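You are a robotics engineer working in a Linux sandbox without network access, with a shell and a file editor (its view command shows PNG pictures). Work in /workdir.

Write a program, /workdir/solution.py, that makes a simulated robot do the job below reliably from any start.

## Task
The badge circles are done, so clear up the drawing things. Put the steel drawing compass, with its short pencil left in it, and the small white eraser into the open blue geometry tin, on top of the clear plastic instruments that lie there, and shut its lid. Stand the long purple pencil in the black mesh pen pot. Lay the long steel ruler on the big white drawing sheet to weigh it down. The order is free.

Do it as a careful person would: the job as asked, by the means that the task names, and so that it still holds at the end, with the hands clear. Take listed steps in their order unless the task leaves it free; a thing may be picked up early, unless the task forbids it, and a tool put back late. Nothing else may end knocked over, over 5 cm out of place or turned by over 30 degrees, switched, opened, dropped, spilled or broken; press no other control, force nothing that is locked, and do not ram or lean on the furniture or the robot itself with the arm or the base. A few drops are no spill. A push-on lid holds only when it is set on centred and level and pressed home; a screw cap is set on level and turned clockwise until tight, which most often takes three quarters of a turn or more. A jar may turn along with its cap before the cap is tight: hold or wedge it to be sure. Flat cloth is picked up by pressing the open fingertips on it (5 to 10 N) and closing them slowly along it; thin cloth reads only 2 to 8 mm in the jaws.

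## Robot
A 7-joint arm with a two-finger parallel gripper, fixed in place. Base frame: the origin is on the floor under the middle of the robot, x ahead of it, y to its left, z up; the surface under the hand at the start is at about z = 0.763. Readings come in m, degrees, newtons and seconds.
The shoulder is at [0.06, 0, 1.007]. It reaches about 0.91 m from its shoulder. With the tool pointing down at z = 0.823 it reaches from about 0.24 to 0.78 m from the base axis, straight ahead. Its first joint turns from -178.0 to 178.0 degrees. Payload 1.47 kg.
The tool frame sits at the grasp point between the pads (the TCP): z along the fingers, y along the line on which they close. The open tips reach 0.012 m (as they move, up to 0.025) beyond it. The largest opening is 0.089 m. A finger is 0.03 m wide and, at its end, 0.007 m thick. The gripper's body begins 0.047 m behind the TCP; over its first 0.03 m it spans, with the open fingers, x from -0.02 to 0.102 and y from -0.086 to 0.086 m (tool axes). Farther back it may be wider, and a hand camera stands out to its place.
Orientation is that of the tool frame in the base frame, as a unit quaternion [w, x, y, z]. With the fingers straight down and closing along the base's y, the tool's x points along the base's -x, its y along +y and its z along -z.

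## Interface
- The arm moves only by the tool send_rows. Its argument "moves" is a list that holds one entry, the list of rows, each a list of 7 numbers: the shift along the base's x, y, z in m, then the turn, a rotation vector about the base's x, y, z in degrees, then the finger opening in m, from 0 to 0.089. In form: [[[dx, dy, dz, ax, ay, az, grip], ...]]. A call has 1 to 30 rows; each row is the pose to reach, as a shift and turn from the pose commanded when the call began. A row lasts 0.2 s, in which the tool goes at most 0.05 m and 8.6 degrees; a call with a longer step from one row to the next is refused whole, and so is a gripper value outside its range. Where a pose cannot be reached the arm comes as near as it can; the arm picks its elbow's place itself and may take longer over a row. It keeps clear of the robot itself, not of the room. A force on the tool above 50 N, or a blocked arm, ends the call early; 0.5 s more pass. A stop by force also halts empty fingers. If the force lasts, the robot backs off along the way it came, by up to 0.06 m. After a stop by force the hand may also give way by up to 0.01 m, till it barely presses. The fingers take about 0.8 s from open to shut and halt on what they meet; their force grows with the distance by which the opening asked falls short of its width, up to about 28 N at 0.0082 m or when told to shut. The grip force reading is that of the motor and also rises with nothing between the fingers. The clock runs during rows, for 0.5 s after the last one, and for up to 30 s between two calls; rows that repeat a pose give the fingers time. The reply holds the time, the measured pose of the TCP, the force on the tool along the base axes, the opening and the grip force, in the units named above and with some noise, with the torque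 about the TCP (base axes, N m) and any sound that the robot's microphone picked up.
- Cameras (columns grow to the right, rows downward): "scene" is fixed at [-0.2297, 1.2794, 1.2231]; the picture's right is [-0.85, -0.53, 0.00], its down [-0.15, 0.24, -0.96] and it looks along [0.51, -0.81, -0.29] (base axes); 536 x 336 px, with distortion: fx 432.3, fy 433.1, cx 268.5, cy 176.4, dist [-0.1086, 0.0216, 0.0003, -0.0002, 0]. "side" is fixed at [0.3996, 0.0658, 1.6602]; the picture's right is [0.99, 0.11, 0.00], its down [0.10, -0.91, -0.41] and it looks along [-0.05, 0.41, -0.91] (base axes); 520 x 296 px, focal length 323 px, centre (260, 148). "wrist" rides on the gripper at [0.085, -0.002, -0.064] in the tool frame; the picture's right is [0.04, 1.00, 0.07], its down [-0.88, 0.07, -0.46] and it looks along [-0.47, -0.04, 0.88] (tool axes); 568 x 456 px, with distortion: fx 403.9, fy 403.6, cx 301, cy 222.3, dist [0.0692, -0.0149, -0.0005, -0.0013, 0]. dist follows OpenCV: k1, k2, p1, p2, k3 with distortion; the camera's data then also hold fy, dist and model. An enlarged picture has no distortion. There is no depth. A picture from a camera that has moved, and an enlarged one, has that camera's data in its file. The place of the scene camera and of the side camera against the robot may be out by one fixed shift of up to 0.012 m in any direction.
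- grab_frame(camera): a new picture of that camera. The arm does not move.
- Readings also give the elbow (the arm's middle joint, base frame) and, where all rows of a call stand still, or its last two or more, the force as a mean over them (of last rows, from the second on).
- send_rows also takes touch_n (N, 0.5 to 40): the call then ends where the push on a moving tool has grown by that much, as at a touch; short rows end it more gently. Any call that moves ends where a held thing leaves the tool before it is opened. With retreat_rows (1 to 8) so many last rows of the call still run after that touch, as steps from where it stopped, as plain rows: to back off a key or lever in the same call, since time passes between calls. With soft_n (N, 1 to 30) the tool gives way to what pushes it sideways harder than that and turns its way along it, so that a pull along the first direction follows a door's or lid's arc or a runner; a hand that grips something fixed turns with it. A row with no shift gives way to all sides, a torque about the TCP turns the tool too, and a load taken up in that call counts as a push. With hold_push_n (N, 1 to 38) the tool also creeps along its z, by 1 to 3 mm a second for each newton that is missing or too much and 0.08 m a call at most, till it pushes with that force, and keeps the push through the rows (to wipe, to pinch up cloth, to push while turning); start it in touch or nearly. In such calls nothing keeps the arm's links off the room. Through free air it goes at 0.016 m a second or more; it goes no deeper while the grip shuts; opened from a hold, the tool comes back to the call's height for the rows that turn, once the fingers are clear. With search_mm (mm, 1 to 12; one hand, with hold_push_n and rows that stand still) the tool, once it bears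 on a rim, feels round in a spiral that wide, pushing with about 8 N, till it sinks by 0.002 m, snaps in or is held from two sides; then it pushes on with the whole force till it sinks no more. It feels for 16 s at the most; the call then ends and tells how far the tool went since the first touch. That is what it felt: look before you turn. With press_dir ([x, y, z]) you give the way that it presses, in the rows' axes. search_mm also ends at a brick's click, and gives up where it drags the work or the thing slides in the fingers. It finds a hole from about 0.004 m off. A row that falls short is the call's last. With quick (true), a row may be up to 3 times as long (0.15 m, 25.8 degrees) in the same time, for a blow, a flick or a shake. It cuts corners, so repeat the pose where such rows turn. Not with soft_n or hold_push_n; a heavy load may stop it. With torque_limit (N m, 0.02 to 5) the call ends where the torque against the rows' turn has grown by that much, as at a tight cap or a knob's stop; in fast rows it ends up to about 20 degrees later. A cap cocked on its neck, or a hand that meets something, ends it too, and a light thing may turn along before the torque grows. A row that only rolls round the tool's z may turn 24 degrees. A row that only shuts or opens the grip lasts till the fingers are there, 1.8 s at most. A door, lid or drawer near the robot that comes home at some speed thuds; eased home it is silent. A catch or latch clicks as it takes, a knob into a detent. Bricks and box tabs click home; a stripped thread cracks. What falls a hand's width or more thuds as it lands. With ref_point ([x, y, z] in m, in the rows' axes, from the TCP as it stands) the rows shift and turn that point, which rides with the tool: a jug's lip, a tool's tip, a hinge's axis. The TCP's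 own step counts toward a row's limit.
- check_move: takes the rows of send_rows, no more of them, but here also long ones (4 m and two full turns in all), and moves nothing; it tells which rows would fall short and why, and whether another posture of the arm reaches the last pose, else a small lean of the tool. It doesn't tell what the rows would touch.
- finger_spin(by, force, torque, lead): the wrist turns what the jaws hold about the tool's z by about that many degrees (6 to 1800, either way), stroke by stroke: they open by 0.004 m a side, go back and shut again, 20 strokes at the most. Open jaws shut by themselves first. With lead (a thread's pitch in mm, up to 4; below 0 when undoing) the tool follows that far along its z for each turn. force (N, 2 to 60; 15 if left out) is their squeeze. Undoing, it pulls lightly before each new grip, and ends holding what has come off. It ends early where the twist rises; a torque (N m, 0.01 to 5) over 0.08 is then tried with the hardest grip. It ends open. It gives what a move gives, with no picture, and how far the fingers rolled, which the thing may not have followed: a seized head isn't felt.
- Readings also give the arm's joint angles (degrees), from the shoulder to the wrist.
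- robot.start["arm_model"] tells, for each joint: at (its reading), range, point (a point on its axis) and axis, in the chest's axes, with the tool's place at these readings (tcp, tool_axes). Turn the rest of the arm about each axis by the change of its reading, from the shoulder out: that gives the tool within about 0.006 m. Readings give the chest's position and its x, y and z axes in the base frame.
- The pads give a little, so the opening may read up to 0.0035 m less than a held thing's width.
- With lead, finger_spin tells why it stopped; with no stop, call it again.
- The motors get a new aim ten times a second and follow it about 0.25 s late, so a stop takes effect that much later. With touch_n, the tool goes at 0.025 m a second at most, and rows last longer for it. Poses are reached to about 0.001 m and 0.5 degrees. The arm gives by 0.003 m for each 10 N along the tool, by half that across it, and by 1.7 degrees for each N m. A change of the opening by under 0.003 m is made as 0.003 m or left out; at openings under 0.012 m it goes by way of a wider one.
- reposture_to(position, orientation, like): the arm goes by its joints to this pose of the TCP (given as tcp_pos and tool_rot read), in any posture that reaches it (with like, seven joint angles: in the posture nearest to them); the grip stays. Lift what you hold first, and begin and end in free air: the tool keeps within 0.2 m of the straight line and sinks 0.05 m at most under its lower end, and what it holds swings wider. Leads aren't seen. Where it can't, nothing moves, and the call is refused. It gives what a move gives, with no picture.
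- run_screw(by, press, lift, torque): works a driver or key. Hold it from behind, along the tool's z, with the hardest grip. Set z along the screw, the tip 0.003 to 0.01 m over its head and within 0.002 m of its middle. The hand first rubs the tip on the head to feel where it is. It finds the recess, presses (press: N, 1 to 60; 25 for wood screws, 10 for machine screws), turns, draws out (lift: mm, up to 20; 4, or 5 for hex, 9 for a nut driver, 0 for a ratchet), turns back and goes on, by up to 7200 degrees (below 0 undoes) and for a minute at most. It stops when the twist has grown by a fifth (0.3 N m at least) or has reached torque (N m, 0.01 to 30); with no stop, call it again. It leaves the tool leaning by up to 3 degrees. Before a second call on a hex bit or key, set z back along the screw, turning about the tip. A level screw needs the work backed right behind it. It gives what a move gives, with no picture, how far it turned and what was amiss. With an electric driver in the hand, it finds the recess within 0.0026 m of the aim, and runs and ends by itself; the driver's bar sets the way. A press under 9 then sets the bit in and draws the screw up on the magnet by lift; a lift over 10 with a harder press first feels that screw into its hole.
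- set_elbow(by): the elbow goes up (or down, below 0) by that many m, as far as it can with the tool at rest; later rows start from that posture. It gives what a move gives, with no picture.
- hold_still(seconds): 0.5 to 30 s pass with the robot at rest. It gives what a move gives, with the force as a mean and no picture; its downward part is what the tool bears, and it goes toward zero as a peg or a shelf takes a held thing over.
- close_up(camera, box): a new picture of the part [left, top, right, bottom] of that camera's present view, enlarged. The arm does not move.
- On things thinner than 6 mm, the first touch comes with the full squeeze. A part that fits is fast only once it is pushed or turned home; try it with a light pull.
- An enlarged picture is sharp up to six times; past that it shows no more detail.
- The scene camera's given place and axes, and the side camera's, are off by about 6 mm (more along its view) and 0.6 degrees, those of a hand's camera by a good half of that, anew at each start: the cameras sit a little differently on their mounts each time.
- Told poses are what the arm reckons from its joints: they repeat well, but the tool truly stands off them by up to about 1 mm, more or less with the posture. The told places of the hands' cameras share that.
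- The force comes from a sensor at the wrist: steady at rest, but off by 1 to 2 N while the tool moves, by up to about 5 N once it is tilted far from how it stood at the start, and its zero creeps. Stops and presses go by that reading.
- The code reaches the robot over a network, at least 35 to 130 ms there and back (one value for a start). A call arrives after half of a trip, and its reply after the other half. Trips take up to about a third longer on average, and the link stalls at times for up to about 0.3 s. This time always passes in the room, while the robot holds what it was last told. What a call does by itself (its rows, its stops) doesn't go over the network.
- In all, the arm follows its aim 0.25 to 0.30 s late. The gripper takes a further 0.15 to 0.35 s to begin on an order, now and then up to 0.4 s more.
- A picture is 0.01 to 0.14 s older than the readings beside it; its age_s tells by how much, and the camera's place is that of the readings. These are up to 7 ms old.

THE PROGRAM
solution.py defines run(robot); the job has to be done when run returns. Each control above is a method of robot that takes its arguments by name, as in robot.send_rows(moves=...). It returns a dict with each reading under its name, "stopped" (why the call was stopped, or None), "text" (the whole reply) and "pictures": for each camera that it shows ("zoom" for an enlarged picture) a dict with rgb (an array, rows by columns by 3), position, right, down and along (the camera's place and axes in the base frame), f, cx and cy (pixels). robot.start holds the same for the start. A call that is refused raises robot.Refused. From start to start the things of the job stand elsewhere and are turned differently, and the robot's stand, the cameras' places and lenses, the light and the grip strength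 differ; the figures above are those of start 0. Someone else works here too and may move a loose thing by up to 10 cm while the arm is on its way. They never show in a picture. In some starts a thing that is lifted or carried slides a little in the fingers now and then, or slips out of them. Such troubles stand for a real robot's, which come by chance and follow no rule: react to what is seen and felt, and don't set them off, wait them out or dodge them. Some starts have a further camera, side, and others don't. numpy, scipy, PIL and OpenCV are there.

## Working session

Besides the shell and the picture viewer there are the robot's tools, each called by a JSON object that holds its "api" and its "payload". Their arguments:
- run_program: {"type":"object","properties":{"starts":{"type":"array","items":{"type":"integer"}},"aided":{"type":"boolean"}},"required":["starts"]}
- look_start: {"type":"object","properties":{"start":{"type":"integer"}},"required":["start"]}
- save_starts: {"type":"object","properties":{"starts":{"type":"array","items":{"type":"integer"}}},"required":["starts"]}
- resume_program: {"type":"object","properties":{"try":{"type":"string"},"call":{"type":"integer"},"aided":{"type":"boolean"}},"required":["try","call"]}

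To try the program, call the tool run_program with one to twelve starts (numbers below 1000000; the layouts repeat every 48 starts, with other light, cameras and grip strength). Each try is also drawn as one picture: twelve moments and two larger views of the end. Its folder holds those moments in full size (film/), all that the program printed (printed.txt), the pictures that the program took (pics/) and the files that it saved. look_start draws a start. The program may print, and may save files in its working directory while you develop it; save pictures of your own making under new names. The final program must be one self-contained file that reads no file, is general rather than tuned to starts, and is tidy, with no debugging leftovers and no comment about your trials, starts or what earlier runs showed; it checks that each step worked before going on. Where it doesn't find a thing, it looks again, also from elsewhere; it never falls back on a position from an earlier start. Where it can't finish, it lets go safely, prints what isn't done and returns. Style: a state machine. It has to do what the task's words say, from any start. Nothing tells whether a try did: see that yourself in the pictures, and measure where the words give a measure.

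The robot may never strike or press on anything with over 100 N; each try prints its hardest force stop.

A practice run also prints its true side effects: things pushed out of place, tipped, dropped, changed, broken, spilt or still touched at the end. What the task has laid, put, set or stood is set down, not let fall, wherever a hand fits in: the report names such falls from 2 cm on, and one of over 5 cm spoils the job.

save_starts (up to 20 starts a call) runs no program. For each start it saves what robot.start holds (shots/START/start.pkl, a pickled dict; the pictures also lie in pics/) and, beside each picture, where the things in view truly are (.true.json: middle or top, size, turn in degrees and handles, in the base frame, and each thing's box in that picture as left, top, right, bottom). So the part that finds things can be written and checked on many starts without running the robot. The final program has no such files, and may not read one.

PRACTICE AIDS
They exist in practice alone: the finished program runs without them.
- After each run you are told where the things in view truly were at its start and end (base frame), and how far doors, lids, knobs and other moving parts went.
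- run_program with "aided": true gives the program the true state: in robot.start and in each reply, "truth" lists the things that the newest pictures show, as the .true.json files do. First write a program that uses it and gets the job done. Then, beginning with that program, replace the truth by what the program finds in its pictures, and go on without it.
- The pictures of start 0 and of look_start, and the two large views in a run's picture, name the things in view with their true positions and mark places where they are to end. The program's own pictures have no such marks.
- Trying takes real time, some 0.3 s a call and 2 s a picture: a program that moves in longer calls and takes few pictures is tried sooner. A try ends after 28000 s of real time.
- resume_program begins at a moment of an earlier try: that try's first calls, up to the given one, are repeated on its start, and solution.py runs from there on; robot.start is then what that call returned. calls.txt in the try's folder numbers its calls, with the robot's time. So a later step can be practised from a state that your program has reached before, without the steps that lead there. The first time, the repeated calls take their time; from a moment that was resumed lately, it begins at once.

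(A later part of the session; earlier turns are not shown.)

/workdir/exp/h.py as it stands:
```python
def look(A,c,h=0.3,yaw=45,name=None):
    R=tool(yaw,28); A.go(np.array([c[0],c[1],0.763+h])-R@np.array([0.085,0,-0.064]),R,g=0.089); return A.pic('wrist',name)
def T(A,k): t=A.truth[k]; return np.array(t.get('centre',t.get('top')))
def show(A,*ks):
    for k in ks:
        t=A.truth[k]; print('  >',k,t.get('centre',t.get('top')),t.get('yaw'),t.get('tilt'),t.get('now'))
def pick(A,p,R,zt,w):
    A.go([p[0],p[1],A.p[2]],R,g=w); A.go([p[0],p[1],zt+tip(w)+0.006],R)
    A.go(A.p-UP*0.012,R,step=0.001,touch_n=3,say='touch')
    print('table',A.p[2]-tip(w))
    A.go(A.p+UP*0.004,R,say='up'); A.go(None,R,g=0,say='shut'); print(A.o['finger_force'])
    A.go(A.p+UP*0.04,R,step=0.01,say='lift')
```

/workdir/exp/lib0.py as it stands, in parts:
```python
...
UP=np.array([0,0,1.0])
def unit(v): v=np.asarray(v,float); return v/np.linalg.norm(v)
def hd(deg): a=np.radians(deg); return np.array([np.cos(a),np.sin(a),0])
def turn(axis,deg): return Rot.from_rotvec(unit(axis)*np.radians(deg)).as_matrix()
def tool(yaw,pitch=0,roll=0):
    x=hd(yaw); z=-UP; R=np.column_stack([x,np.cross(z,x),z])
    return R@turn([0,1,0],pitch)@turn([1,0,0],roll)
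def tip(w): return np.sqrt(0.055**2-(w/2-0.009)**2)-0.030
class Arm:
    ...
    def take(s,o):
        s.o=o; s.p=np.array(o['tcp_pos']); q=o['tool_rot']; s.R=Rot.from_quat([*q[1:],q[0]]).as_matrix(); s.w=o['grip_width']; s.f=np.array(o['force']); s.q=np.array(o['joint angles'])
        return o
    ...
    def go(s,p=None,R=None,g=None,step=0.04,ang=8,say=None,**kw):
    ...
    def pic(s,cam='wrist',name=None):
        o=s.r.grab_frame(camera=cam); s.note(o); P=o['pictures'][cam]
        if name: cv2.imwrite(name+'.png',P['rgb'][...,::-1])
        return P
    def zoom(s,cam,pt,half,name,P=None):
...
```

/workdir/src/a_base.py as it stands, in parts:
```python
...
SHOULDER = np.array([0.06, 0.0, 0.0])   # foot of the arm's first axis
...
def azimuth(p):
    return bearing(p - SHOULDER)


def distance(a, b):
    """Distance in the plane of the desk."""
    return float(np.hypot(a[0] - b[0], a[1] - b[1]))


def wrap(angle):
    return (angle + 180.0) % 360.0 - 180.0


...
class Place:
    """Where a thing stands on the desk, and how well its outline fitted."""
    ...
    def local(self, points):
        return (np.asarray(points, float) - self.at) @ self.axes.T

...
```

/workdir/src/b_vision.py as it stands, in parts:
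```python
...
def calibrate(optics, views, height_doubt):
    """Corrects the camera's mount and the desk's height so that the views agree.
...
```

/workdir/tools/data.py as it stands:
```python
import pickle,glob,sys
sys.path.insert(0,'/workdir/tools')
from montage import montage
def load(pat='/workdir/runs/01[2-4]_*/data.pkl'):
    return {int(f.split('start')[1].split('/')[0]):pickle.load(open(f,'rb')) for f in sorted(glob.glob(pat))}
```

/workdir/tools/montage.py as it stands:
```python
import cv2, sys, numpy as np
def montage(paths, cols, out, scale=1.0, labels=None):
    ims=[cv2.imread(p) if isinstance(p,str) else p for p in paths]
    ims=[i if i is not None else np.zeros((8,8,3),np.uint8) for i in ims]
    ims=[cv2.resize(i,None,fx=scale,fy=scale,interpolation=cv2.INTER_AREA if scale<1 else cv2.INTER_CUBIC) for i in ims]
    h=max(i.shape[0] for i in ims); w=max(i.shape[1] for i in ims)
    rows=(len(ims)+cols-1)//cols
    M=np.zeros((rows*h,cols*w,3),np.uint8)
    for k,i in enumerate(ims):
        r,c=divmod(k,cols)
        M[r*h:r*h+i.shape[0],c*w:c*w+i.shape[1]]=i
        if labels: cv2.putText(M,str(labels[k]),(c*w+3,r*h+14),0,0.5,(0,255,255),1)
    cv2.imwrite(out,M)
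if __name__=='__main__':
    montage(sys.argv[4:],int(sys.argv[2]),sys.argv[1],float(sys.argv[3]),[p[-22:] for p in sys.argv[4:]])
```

```bash
cd /workdir && python3 - <<'E'
import json,glob
seen={}
for f in glob.glob('shots/0/pics/*.true.json'):
    d=json.load(open(f))
    for t in (d if isinstance(d,list) else d.get('things',d)):
        seen[t['name']+('_top' if 'top' in t else '')]={k:v for k,v in t.items() if k in('size','centre','top','mass')}
for k,v in seen.items(): print(k,v)
E
sed -n '/def run/,$p' runs/003_start0/solution.py | tail -14 | cut -c1-220; tail -12 runs/003_start0/printed.txt | cut -c1-220
```

```text
drawing compass {'centre': [0.536, 0.48, 0.768], 'size': [0.046, 0.066, 0.01]}
geometry tin inside_top {'top': [0.493, 0.249, 0.765], 'size': [0.182, 0.08]}
eraser {'centre': [0.607, 0.299, 0.769], 'size': [0.04, 0.02, 0.012]}
geometry tin lid {'centre': [0.459, 0.221, 0.833]}
long pencil {'centre': [0.309, 0.416, 0.766], 'size': [0.165, 0.008, 0.007]}
pen pot_top {'top': [0.127, 0.443, 0.767], 'size': [0.055, 0.055]}
steel ruler {'centre': [0.33, 0.252, 0.763], 'size': [0.318, 0.026, 0.001]}
drawing sheet {'centre': [0.394, 0.663, 0.763]}
pen pot {'centre': [0.127, 0.443, 0.812], 'size': [0.08, 0.08, 0.098]}
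left table drawer {'centre': [0.271, 0.529, 0.668]}
set square {'centre': [0.46, 0.29, 0.766], 'size': [0.075, 0.075, 0.001]}
    A.pic('wrist','survey'); o=robot.grab_frame(camera='scene'); print(o.keys(), o['text'])
    print(robot.check_move(moves=[[[0.5,0.5,0,0,0,0,0.05]]]))
    print(robot.check_move(moves=[[[0.05,0.05,-0.1,0,0,0,0.05]]]))
    for nm,key,half in (('compass','drawing compass',0.075),('tin','geometry tin inside_top',0.13),('eraser','eraser',0.05)):
        c=np.array(A.truth[key].get('centre',A.truth[key].get('top')))
        R=tool(45,28); cam=R@np.array([0.085,0,-0.064])
        A.go(c+UP*0.3-cam,R,say=nm)
        P=A.pic('wrist',nm+'_w'); Z=A.zoom('wrist',c,half,nm+'_z',P); print({k:(v if k!='rgb' else v.shape) for k,v in Z.items()})
    c=np.array(A.truth['drawing compass']['centre'])
    A.go(c+UP*0.05,tool(115),say='low'); A.zoom('wrist',c,0.07,'compass_low')
    A.go(c+UP*0.1,tool(122),g=0.02,say='low'); A.zoom('scene',A.p+UP*0.06,0.18,'grip_a')
    A.go(c+UP*0.1,tool(32),g=0.02,say='low'); A.zoom('scene',A.p+UP*0.06,0.18,'grip_b')
    A.zoom('scene',np.array(A.truth['geometry tin inside_top']['top'])+UP*0.04,0.12,'tin_s')
    for k,t in A.truth.items(): print(t)
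{'name': 'pen pot', 'centre': [0.127, 0.443, 0.812], 'size': [0.08, 0.08, 0.098], 'yaw': -159.0, 'tilt': 0, 'foot_top_z': [0.763, 0.861]}
{'name': 'left table drawer', 'centre': [0.271, 0.529, 0.668], 'handles': [[0.127, 0.385, 0.685]], 'moves': 'slides', 'axis': [-0.71, -0.71, 0.0], 'now': 0.0, 'shut_open': [0.0, 0.3]}
{'name': 'set square', 'centre': [0.46, 0.29, 0.766], 'size': [0.075, 0.075, 0.001], 'yaw': 129.0, 'tilt': 0, 'foot_top_z': [0.765, 0.766]}
{'name': 'geometry tin', 'centre': [0.493, 0.249, 0.774], 'size': [0.19, 0.088, 0.022], 'yaw': 129.0, 'tilt': 0, 'foot_top_z': [0.763, 0.785]}
{'name': 'protractor', 'centre': [0.518, 0.219, 0.766], 'size': [0.1, 0.056, 0.001], 'yaw': 131.0, 'tilt': 0, 'foot_top_z': [0.765, 0.766]}
{'name': 'compass head', 'centre': [0.497, 0.488, 0.768], 'moves': 'turns', 'axis': [0.02, 0.09, 1.0], 'pivot': [0.497, 0.488, 0.768], 'now': 11.8, 'shut_open': [0.0, 48.0]}
{'name': 'short pencil', 'centre': [0.553, 0.474, 0.768], 'size': [0.074, 0.008, 0.007], 'yaw': 11.0, 'tilt': 5, 'foot_top_z': [0.764, 0.773]}
{'name': 'compass needle leg', 'centre': [0.533, 0.502, 0.766], 'handles': [[0.544, 0.504, 0.766]], 'moves': 'turns', 'axis': [0.02, 0.09, 1.0], 'pivot': [0.497, 0.488, 0.768], 'now': 23.6, 'shut_open': [6.0, 90.0]}
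{'name': 'compass clamp nut', 'centre': [0.57, 0.468, 0.769], 'handles': [[0.57, 0.468, 0.769]], 'moves': 'turns', 'axis': [0.19, -0.98, 0.08], 'pivot': [0.57, 0.468, 0.769], 'now': 0.0, 'shut_open': [0.0, 180.0]}
{'name': 'sketch pen', 'centre': [0.733, 0.576, 0.768], 'size': [0.009, 0.009, 0.131], 'yaw': 42.0, 'tilt': 90, 'foot_top_z': [0.763, 0.773]}
{'name': 'large paper disc', 'centre': [0.775, 0.191, 0.763], 'corners': [[0.81, 0.211, 0.763], [0.765, 0.229, 0.763], [0.74, 0.171, 0.763], [0.795, 0.156, 0.763]], 'top_z': 0.763, 'own_corners': [[0.735, 0.191, 0.763], 
{'name': 'pen cap', 'centre': [0.751, 0.519, 0.768], 'size': [0.012, 0.01, 0.032], 'yaw': 47.0, 'tilt': 90, 'foot_top_z': [0.763, 0.773]}
```

```bash
cd /workdir && python3 - <<'E'
import sys; sys.path.insert(0,'tools')
from data import *
for s,D in load().items():
    T=D[-1]['truth']; print(s,{k:T[k]['now'] for k in T if 'now' in T[k]})
import json,glob
out={}
for f in glob.glob('shots/*/pics/*.true.json'):
    d=json.load(open(f))
    for t in (d if isinstance(d,list) else d.get('things',d)):
        if 'now' in t: out.setdefault(t['name'],set()).add(t['now'])
print(out)
E
cat > exp/e7.py <<'E'
def run(robot):
    A=Arm(robot); zt=A.truth['drawing sheet']['top_z']
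    d=A.truth['left table drawer']; n=-unit(d['axis']); e=np.cross(UP,n)
    look(A,T(A,'steel ruler')+n*0.05,0.3)
    def st(tag):
        A.pic(); t=A.truth['steel ruler']; print('  ',tag,t['centre'],t['yaw'],t['tilt'],'w',A.w,'f',A.f,'tz',A.o['wrist_torque'][2],'z',round(A.p[2]-tip(A.w)-zt,4))
    def send(rows,**k):
        o=A.take(robot.send_rows(moves=[[[float(v) for v in r] for r in rows]],**k))
        if o['stopped']: print(o['stopped'][:60])
    def down(s,w):
        A.pic(); c=T(A,'steel ruler'); u=hd(A.truth['steel ruler']['yaw']); u=u if u@e>0 else -u; x=np.cross(u,UP)
        R=tool(np.degrees(np.arctan2(x[1],x[0]))); p=c+u*s; p[2]=zt+tip(w)+0.006
        A.go(p+UP*0.03,R,g=w); A.go(p,R); A.go(p-UP*0.012,R,step=0.001,touch_n=3); return c,u,R
    def pivot(B,a,w,N=10):
        r=A.p-B; r[2]=0; send([[*(turn(UP,a*k/N)@r-r),0,0,a*k/N,w] for k in range(1,N+1)])
    print('translate'); c,u,R=down(0,0); send([[0,0,-0.005,0,0,0,0]]*2); st('a'); send([[*(n*0.004*k),0,0,0,0] for k in range(1,11)]); st('b')
    print('walk'); 
    for L in (0.17,0.22):
      sgn=1 if L<0.2 else -1
      for k in range(2):
        uu=A.R[:,1]; pivot(A.p+uu*L*(-1)**k,12*sgn,0); st(f'walk{L} {k}')
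    A.go(A.p+UP*0.04,A.R)
    print('end twist'); c,u,R=down(0.147,0); send([[0,0,-0.006,0,0,0,0]]*2); st('a'); pivot(A.p,-8,0); st('b'); pivot(A.p,8,0); st('c'); pivot(c,15,0); st('d'); pivot(c,-15,0); st('e'); A.go(A.p+UP*0.04,A.R)
    print('pinch'); c,u,R=down(0,0.034); send([[0,0,-0.001,0,0,0,0.034]]*2); st('a')
    send([[0,0,0,0,0,0,0.03]]); st('b');send([[0,0,0,0,0,0,0.024]]); st('c'); pivot(A.p,20,0.024); st('d'); send([[*(u*0.004*k),0,0,0,0.024] for k in range(1,6)]); st('e'); pivot(A.p,-20,0.024); st('f')
    A.zoom('scene',A.p,0.06,'pinch'); send([[0,0,0,0,0,0,0.034]]); A.go(A.p+UP*0.04,A.R,g=0.034); st('g')
E
cat exp/lib0.py exp/h.py exp/e7.py > solution.py
```

```text
1 {'geometry tin lid': 88.8, 'compass head': 11.8, 'compass needle leg': 23.6, 'compass clamp nut': 0.0, 'left table drawer': 0.0}
10 {'geometry tin lid': 105.3, 'compass head': 11.8, 'compass needle leg': 23.6, 'compass clamp nut': 0.0, 'left table drawer': 0.0, 'right table drawer': 0.0}
3 {'geometry tin lid': 95.0, 'compass head': 11.8, 'compass needle leg': 23.6, 'compass clamp nut': 0.0}
5 {'geometry tin lid': 88.1, 'left table drawer': 0.0, 'compass head': 11.8, 'compass needle leg': 23.6, 'compass clamp nut': 0.0}
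7 {'geometry tin lid': 105.6, 'compass head': 11.8, 'compass needle leg': 23.6, 'compass clamp nut': 0.0}
8 {'geometry tin lid': 111.1, 'compass head': 11.8, 'compass needle leg': 23.6, 'left table drawer': 0.0, 'compass clamp nut': 0.0}
{'geometry tin lid': {88.8, 92.2, 88.0, 88.1, 89.0, 91.6, 88.5, 92.0, 91.3, 95.0, 94.3, 97.4, 97.5, 91.1, 100.0, 96.4, 97.6, 103.0, 104.9, 105.0, 105.3, 105.6, 106.7, 104.1, 110.1, 111.1, 112.9, 111.3, 114.6, 114.4}, 'compass head': {11.8}, 'compass needle leg': {23.6}, 'compass clamp nut': {0.0}, 'left table drawer': {0.0}, 'right table drawer': {0.0}}
```

{"api": "run_program", "payload": {"starts": [29], "aided": true}}

```text
start 29: the program ran to its end; ended at 59 s after 55 calls; force stops 0; side effects: none; picture: runs/013_start29/film.png
truly, at the start (base frame, m): drawing compass middle [0.528, 0.419, 0.774], turned -54.0 degrees; geometry tin inside top [0.537, 0.142, 0.77], turned 121.0 degrees; eraser middle [0.641, 0.176, 0.774], turned -103.0 degrees; geometry tin lid middle [0.486, 0.111, 0.836], turned to 105.3 degrees (shut 0.0, open 115.0); long pencil middle [0.355, 0.36, 0.772], turned 78.0 degrees; pen pot top [0.113, 0.642, 0.772], turned 56.0 degrees; steel ruler middle [0.151, 0.348, 0.769], turned 134.0 degrees; drawing sheet middle [0.391, 0.611, 0.769], its own corners [[0.215, 0.659, 0.769], [0.404, 0.43, 0.769], [0.566, 0.564, 0.769], [0.377, 0.793, 0.769]], 100% lying open; pen pot middle [0.113, 0.642, 0.817], turned 56.0 degrees; left table drawer middle [0.259, 0.486, 0.674], slid to 0.0 (shut 0.0, open 0.3)
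truly, at the end (base frame, m): drawing compass middle [0.528, 0.419, 0.774], turned -54.0 degrees; geometry tin inside top [0.537, 0.142, 0.77], turned 121.0 degrees; eraser middle [0.641, 0.176, 0.774], turned -103.0 degrees; geometry tin lid middle [0.486, 0.111, 0.836], turned to 105.3 degrees (shut 0.0, open 115.0); long pencil middle [0.355, 0.36, 0.772], turned 78.0 degrees; pen pot top [0.113, 0.642, 0.772], turned 56.0 degrees; steel ruler middle [0.148, 0.397, 0.769], turned 133.0 degrees; drawing sheet middle [0.391, 0.611, 0.769], its own corners [[0.215, 0.659, 0.769], [0.404, 0.43, 0.769], [0.566, 0.564, 0.769], [0.377, 0.793, 0.769]], 100% lying open; left table drawer middle [0.259, 0.486, 0.674], slid to 0.0 (shut 0.0, open 0.3); pen pot middle [0.113, 0.642, 0.817], turned 56.0 degrees; compass head middle [0.488, 0.419, 0.774], turned to 11.8 degrees (shut 0.0, open 48.0); compass needle leg middle [0.522, 0.439, 0.772], turned to 23.6 degrees (shut 6.0, open 90.0); short pencil middle [0.546, 0.416, 0.774], turned 22.0 degrees; paper offcut middle [0.169, 0.792, 0.769], its own corners [[0.13, 0.796, 0.769], [0.198, 0.766, 0.769], [0.208, 0.788, 0.769], [0.14, 0.818, 0.769]], 100% lying open; set square middle [0.509, 0.187, 0.771], turned 121.0 degrees
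truly, parts that move: geometry tin lid turns from 0 (shut) to 115 (open) degrees: 105.3 at the start, 105.3 to 105.3 on the way, 105.3 at the end; left table drawer slides from 0 (shut) to 300 (open) mm: 0 at the start, 0 to 0 on the way, 0 at the end; compass head turns from 0 (shut) to 48 (open) degrees: 11.8 at the start, 11.8 to 11.8 on the way, 11.8 at the end; compass needle leg turns from 6 (shut) to 90 (open) degrees: 23.6 at the start, 23.6 to 23.6 on the way, 23.6 at the end
translate
None t 8.6 p [0.1512 0.3474 0.7936] err [ 0.0002 -0.0006  0.0063] f [-0.1 -0.2  0.4] w 0.0 q [ 42.2  -1.3  33.3 151.8   1.5  29.   30.2] stop stopped in row 8: the force on the tool changed by as much as was asked; the commanded pos
   a [0.152, 0.349, 0.769] 134.0 0 w 0.0 f [-1.2 -3.7 12.1] tz 0.02 z 0.0
   b [0.18, 0.376, 0.769] 137.0 0 w 0.0 f [-2.4 -2.5 12.1] tz 0.07 z -0.0001
walk
   walk0.17 0 [0.16, 0.35, 0.769] 147.0 0 w 0.0 f [1.2 2.3 8.8] tz -0.02 z 0.0001
   walk0.17 1 [0.174, 0.379, 0.769] 157.0 0 w 0.0 f [-1.9 -3.5 12.3] tz -0.01 z -0.0001
   walk0.22 0 [0.196, 0.419, 0.769] 147.0 0 w 0.0 f [-1.7 -3.3 10.7] tz 0.03 z 0.0002
   walk0.22 1 [0.169, 0.387, 0.769] 135.0 0 w 0.0 f [2.3 1.5 8.5] tz -0.01 z 0.0001
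end twist
None t 28.4 p [0.0636 0.4874 0.7938] err [ 0.0005 -0.0005  0.0065] f [0.  0.1 0.3] w 0.0 q [ 58.   22.1  32.1 123.8 -18.6  38.8  57.7] stop stopped in row 8: the force on the tool changed by as much as was asked; the commanded pos
   a [0.167, 0.385, 0.769] 135.0 0 w 0.0 f [-0.1 -3.6 11.5] tz 0.01 z 0.0003
   b [0.167, 0.385, 0.769] 134.0 0 w 0.0 f [ 0.6 -1.1 10.5] tz 0.06 z 0.0004
   c [0.167, 0.385, 0.769] 134.0 0 w 0.0 f [-1.1  0.5  9.7] tz -0.04 z 0.0005
   d [0.158, 0.371, 0.769] 142.0 0 w 0.0 f [0.6 3.1 9.3] tz -0.02 z 0.0003
   e [0.163, 0.381, 0.769] 133.0 0 w 0.0 f [-1.6 -2.8 11.7] tz -0.02 z 0.0001
pinch
None t 45.2 p [0.164  0.3814 0.7941] err [0.     0.0004 0.0067] f [0.3 0.4 0.8] w 0.0341 q [ 42.5   5.6  31.7 144.2  -5.6  31.2  35.8] stop stopped in row 8: the force on the tool changed by as much as was asked; the commanded pos
   a [0.164, 0.381, 0.769] 133.0 0 w 0.0341 f [-0.1 -0.2  2.8] tz 0.02 z 0.0006
   b [0.163, 0.382, 0.769] 133.0 0 w 0.0299 f [-0.3 -0.4  3.3] tz 0.01 z 0.0005
   c [0.162, 0.383, 0.769] 133.0 0 w 0.0224 f [ 0.2 -0.3  3.9] tz 0.0 z 0.0003
   d [0.16, 0.384, 0.769] 133.0 0 w 0.0237 f [-0.4 -0.4  5.2] tz -0.02 z 0.0003
   e [0.148, 0.397, 0.769] 133.0 0 w 0.0239 f [ 2.2 -0.7  4.9] tz -0.01 z 0.0004
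   f [0.148, 0.397, 0.769] 133.0 0 w 0.0239 f [ 0.4 -1.5  6. ] tz 0.06 z 0.0005
   g [0.148, 0.397, 0.769] 133.0 0 w 0.0341 f [-0.2 -0.1  0.6] tz 0.01 z 0.0393
```

```bash
cd /workdir
cat tools/summ.py; python3 - <<'E'
import sys; sys.path.insert(0,'tools')
import json,glob,numpy as np
exec(open('src/a_base.py').read())
np.set_printoptions(precision=2,suppress=True)
tall={}
for i in range(36):
    T={}
    for f in glob.glob(f'shots/{i}/pics/*.true.json'):
        d=json.load(open(f))
        for t in (d if isinstance(d,list) else d.get('things',d)): T[t['name']+('_top' if 'top' in t else '')]=t
    P=lambda k: np.array(T[k].get('centre',T[k].get('top'))) if k in T else None
    s=f'{i} '
    for k,off in (('eraser',0),('drawing compass',71.5),('long pencil',0)):
        if k in T: s+=f"{k[-6:]} r{distance(P(k),SHOULDER):.2f} g{wrap(T[k]['yaw']+off-azimuth(P(k))):.0f} tin{Place(P('geometry tin inside_top'),T['geometry tin inside_top']['yaw']).local(P(k))[:2]} | "
    pot=P('pen pot_top') if 'pen pot_top' in T else P('pen pot')
    if 'steel ruler' in T and pot is not None: s+=f"pot-ruler {distance(pot,P('steel ruler')):.2f}"
    if 'long pencil' in T and pot is not None: s+=f" pot-pencil {distance(pot,P('long pencil')):.2f}"
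    print(s)
    for k,t in T.items():
        if 'foot_top_z' in t and t['foot_top_z'][1]-t['foot_top_z'][0]>0.02: tall.setdefault(k,[]).append((round(distance(P(k),SHOULDER),2),round(t['foot_top_z'][1]-t['foot_top_z'][0],3)))
print({k:min(v) for k,v in tall.items()})
from data import *
for s,D in load().items():
    T=D[-1]['truth']; print(s,[(k,round(distance(t['centre'],SHOULDER),2),round(t['foot_top_z'][1]-t['foot_top_z'][0],3)) for k,t in T.items() if 'foot_top_z' in t and t['foot_top_z'][1]-t['foot_top_z'][0]>0.025 and 'pen' not in k])
E
```

```text
import pickle, json, glob, sys, numpy as np
ids = sorted(int(p.split('/')[1]) for p in glob.glob('shots/*/start.pkl'))
def things(i):
    T={}
    for f in glob.glob(f'shots/{i}/pics/*.true.json'):
        for t in json.load(open(f))['things']:
            k=t['name']+('_top' if 'top' in t else '')
            T[k]=t
    return T
if __name__=='__main__':
  for i in ids:
    s=pickle.load(open(f'shots/{i}/start.pkl','rb'))
    T=things(i)
    print(i, list(s['pictures']), 'tcp',s['tcp_pos'], s['tool_rot'])
    for k,t in T.items():
        print('    ',k, t.get('centre',t.get('top')), t.get('size',''), t.get('yaw',''), t.get('now',''), t.get('axis',''), t.get('tilt',''))
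0 eraser r0.62 g124 tin[-0.03 -0.12] | ompass r0.68 g-39 tin[ 0.15 -0.18] | pencil r0.48 g108 tin[0.25 0.04] | pot-ruler 0.28 pot-pencil 0.18
1 eraser r0.71 g64 tin[ 0.16 -0.14] | ompass r0.66 g-21 tin[0.21 0.12] | pencil r0.50 g-18 tin[0.06 0.16] | pot-ruler 0.12 pot-pencil 0.16
2 eraser r0.72 g45 tin[-0.19 -0.22] | ompass r0.64 g-23 tin[ 0.05 -0.19] | pencil r0.45 g-10 tin[0.16 0.01] | pot-ruler 0.25 pot-pencil 0.24
3 eraser r0.70 g48 tin[-0.01 -0.17] | ompass r0.70 g-21 tin[ 0.23 -0.08] | pencil r0.50 g-129 tin[0.2  0.13] | pot-ruler 0.32 pot-pencil 0.35
4 eraser r0.65 g152 tin[-0.08 -0.15] | ompass r0.66 g-23 tin[ 0.08 -0.22] | pencil r0.46 g34 tin[ 0.16 -0.03] | pot-ruler 0.24 pot-pencil 0.30
5 eraser r0.70 g83 tin[ 0.   -0.13] | ompass r0.71 g-34 tin[ 0.22 -0.1 ] | pencil r0.49 g55 tin[0.26 0.16] | pot-ruler 0.24 pot-pencil 0.16
6 eraser r0.66 g-154 tin[-0.03 -0.17] | ompass r0.65 g-2 tin[ 0.1  -0.19] | pencil r0.44 g56 tin[0.24 0.02] | pot-ruler 0.22 pot-pencil 0.22
7 eraser r0.68 g59 tin[-0.22 -0.03] | ompass r0.67 g-17 tin[-0.09 -0.2 ] | pencil r0.49 g32 tin[ 0.12 -0.16] | pot-ruler 0.52 pot-pencil 0.33
8 eraser r0.75 g88 tin[-0.11 -0.17] | ompass r0.71 g-2 tin[ 0.09 -0.21] | pencil r0.51 g153 tin[ 0.17 -0.03] | pot-ruler 0.43 pot-pencil 0.36
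9 eraser r0.73 g-9 tin[-0.05 -0.2 ] | ompass r0.68 g-7 tin[ 0.19 -0.2 ] | pencil r0.53 g-62 tin[ 0.21 -0.04] | pot-ruler 0.14 pot-pencil 0.35
10 eraser r0.74 g58 tin[ 0.06 -0.25] | ompass r0.64 g4 tin[ 0.24 -0.07] | pencil r0.49 g-134 tin[0.22 0.1 ] | pot-ruler 0.33 pot-pencil 0.30
11 eraser r0.67 g-164 tin[-0.06 -0.1 ] | ompass r0.66 g-4 tin[ 0.16 -0.15] | pencil r0.48 g-148 tin[0.2  0.03] | pot-ruler 0.35 pot-pencil 0.37
12 eraser r0.68 g155 tin[-0.06 -0.21] | ompass r0.64 g-21 tin[ 0.11 -0.23] | pencil r0.45 g-5 tin[ 0.27 -0.07] | pot-ruler 0.37 pot-pencil 0.17
13 eraser r0.65 g116 tin[-0.1  -0.14] | ompass r0.67 g-37 tin[ 0.15 -0.2 ] | pencil r0.47 g139 tin[0.18 0.01] | pot-ruler 0.36 pot-pencil 0.36
14 eraser r0.73 g110 tin[-0.13 -0.2 ] | ompass r0.69 g-34 tin[ 0.08 -0.21] | pencil r0.46 g-165 tin[0.16 0.02] | pot-ruler 0.37 pot-pencil 0.33
15 eraser r0.76 g-105 tin[-0.21 -0.12] | ompass r0.70 g-0 tin[ 0.02 -0.21] | pencil r0.53 g10 tin[ 0.23 -0.1 ] | pot-ruler 0.26 pot-pencil 0.28
16 eraser r0.75 g152 tin[-0.23 -0.07] | ompass r0.69 g-12 tin[-0.09 -0.22] | pencil r0.50 g-102 tin[ 0.12 -0.18] | pot-ruler 0.19 pot-pencil 0.28
17 eraser r0.80 g-113 tin[ 0.24 -0.21] | ompass r0.73 g-11 tin[ 0.34 -0.04] | pencil r0.55 g-8 tin[0.28 0.17] | pot-ruler 0.19 pot-pencil 0.15
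18 eraser r0.79 g-41 tin[ 0.   -0.23] | ompass r0.71 g-29 tin[ 0.17 -0.06] | pencil r0.55 g-2 tin[0.13 0.11] | pot-ruler 0.38 pot-pencil 0.23
19 eraser r0.78 g90 tin[-0.13 -0.21] | ompass r0.69 g-17 tin[ 0.11 -0.19] | pencil r0.51 g-113 tin[ 0.23 -0.01] | pot-ruler 0.11 pot-pencil 0.15
20 eraser r0.77 g151 tin[-0.1  -0.25] | ompass r0.66 g-28 tin[ 0.11 -0.19] | pencil r0.50 g-17 tin[ 0.19 -0.04] | pot-ruler 0.31 pot-pencil 0.20
21 eraser r0.66 g147 tin[-0.07 -0.17] | ompass r0.64 g-34 tin[ 0.07 -0.22] | pencil r0.43 g-152 tin[ 0.2  -0.05] | pot-ruler 0.34 pot-pencil 0.35
22 eraser r0.76 g17 tin[ 0.01 -0.23] | ompass r0.68 g-34 tin[ 0.25 -0.14] | pencil r0.48 g-153 tin[0.27 0.07] | pot-ruler 0.33 pot-pencil 0.34
23 eraser r0.73 g56 tin[-0.09 -0.22] | ompass r0.72 g-31 tin[ 0.16 -0.18] | pencil r0.49 g-152 tin[0.14 0.07] | pot-ruler 0.22 pot-pencil 0.18
24 eraser r0.62 g-28 tin[ 0.14 -0.11] | ompass r0.67 g-4 tin[0.32 0.01] | pencil r0.44 g-78 tin[0.15 0.15] | pot-ruler 0.19 pot-pencil 0.47
25 eraser r0.76 g77 tin[-0.12 -0.22] | ompass r0.68 g3 tin[ 0.11 -0.14] | pencil r0.47 g11 tin[0.14 0.08] | pot-ruler 0.17 pot-pencil 0.27
26 eraser r0.73 g74 tin[-0.15 -0.24] | ompass r0.68 g7 tin[ 0.06 -0.28] | pencil r0.46 g-37 tin[ 0.2  -0.08] | pot-ruler 0.21 pot-pencil 0.34
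27 eraser r0.61 g162 tin[ 0.03 -0.16] | ompass r0.62 g-24 tin[ 0.27 -0.06] | pencil r0.44 g127 tin[0.2  0.11] | pot-ruler 0.20 pot-pencil 0.18
28 eraser r0.58 g124 tin[-0.02 -0.12] | ompass r0.66 g-25 tin[ 0.14 -0.18] | pencil r0.49 g-21 tin[0.17 0.02] | pot-ruler 0.24 pot-pencil 0.25
29 eraser r0.61 g-120 tin[-0.02 -0.11] | ompass r0.63 g-24 tin[ 0.24 -0.13] | pencil r0.47 g27 tin[0.28 0.04] | pot-ruler 0.30 pot-pencil 0.37
30 eraser r0.67 g149 tin[-0.06 -0.17] | ompass r0.68 g-15 tin[ 0.08 -0.22] | pencil r0.52 g116 tin[ 0.22 -0.07] | pot-ruler 0.45 pot-pencil 0.30
31 eraser r0.74 g-125 tin[ 0.11 -0.25] | ompass r0.70 g-14 tin[ 0.3  -0.13] | pencil r0.56 g50 tin[0.27 0.02] | pot-ruler 0.25 pot-pencil 0.31
32 eraser r0.71 g-101 tin[-0.12 -0.14] | ompass r0.70 g-25 tin[ 0.14 -0.15] | pencil r0.51 g2 tin[0.29 0.08] | pot-ruler 0.32 pot-pencil 0.16
33 eraser r0.72 g-16 tin[-0.19 -0.21] | ompass r0.65 g-23 tin[ 0.04 -0.32] | pencil r0.46 g-127 tin[ 0.18 -0.19] | pot-ruler 0.28 pot-pencil 0.28
34 eraser r0.76 g124 tin[-0.1  -0.27] | ompass r0.70 g-18 tin[ 0.14 -0.26] | pencil r0.51 g155 tin[ 0.17 -0.07] | pot-ruler 0.22 pot-pencil 0.29
35 eraser r0.67 g4 tin[-0.05 -0.15] | ompass r0.65 g-21 tin[ 0.07 -0.2 ] | pencil r0.45 g6 tin[ 0.21 -0.04] | pot-ruler 0.23 pot-pencil 0.15
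{'pen pot': (0.45, 0.098), 'geometry tin': (0.44, 0.022)}
1 []
10 [('glue cap', 0.89, 0.026), ('glue stick', 0.89, 0.065)]
3 []
5 [('glue cap', 0.87, 0.027), ('glue stick', 0.87, 0.066)]
7 []
8 []
```

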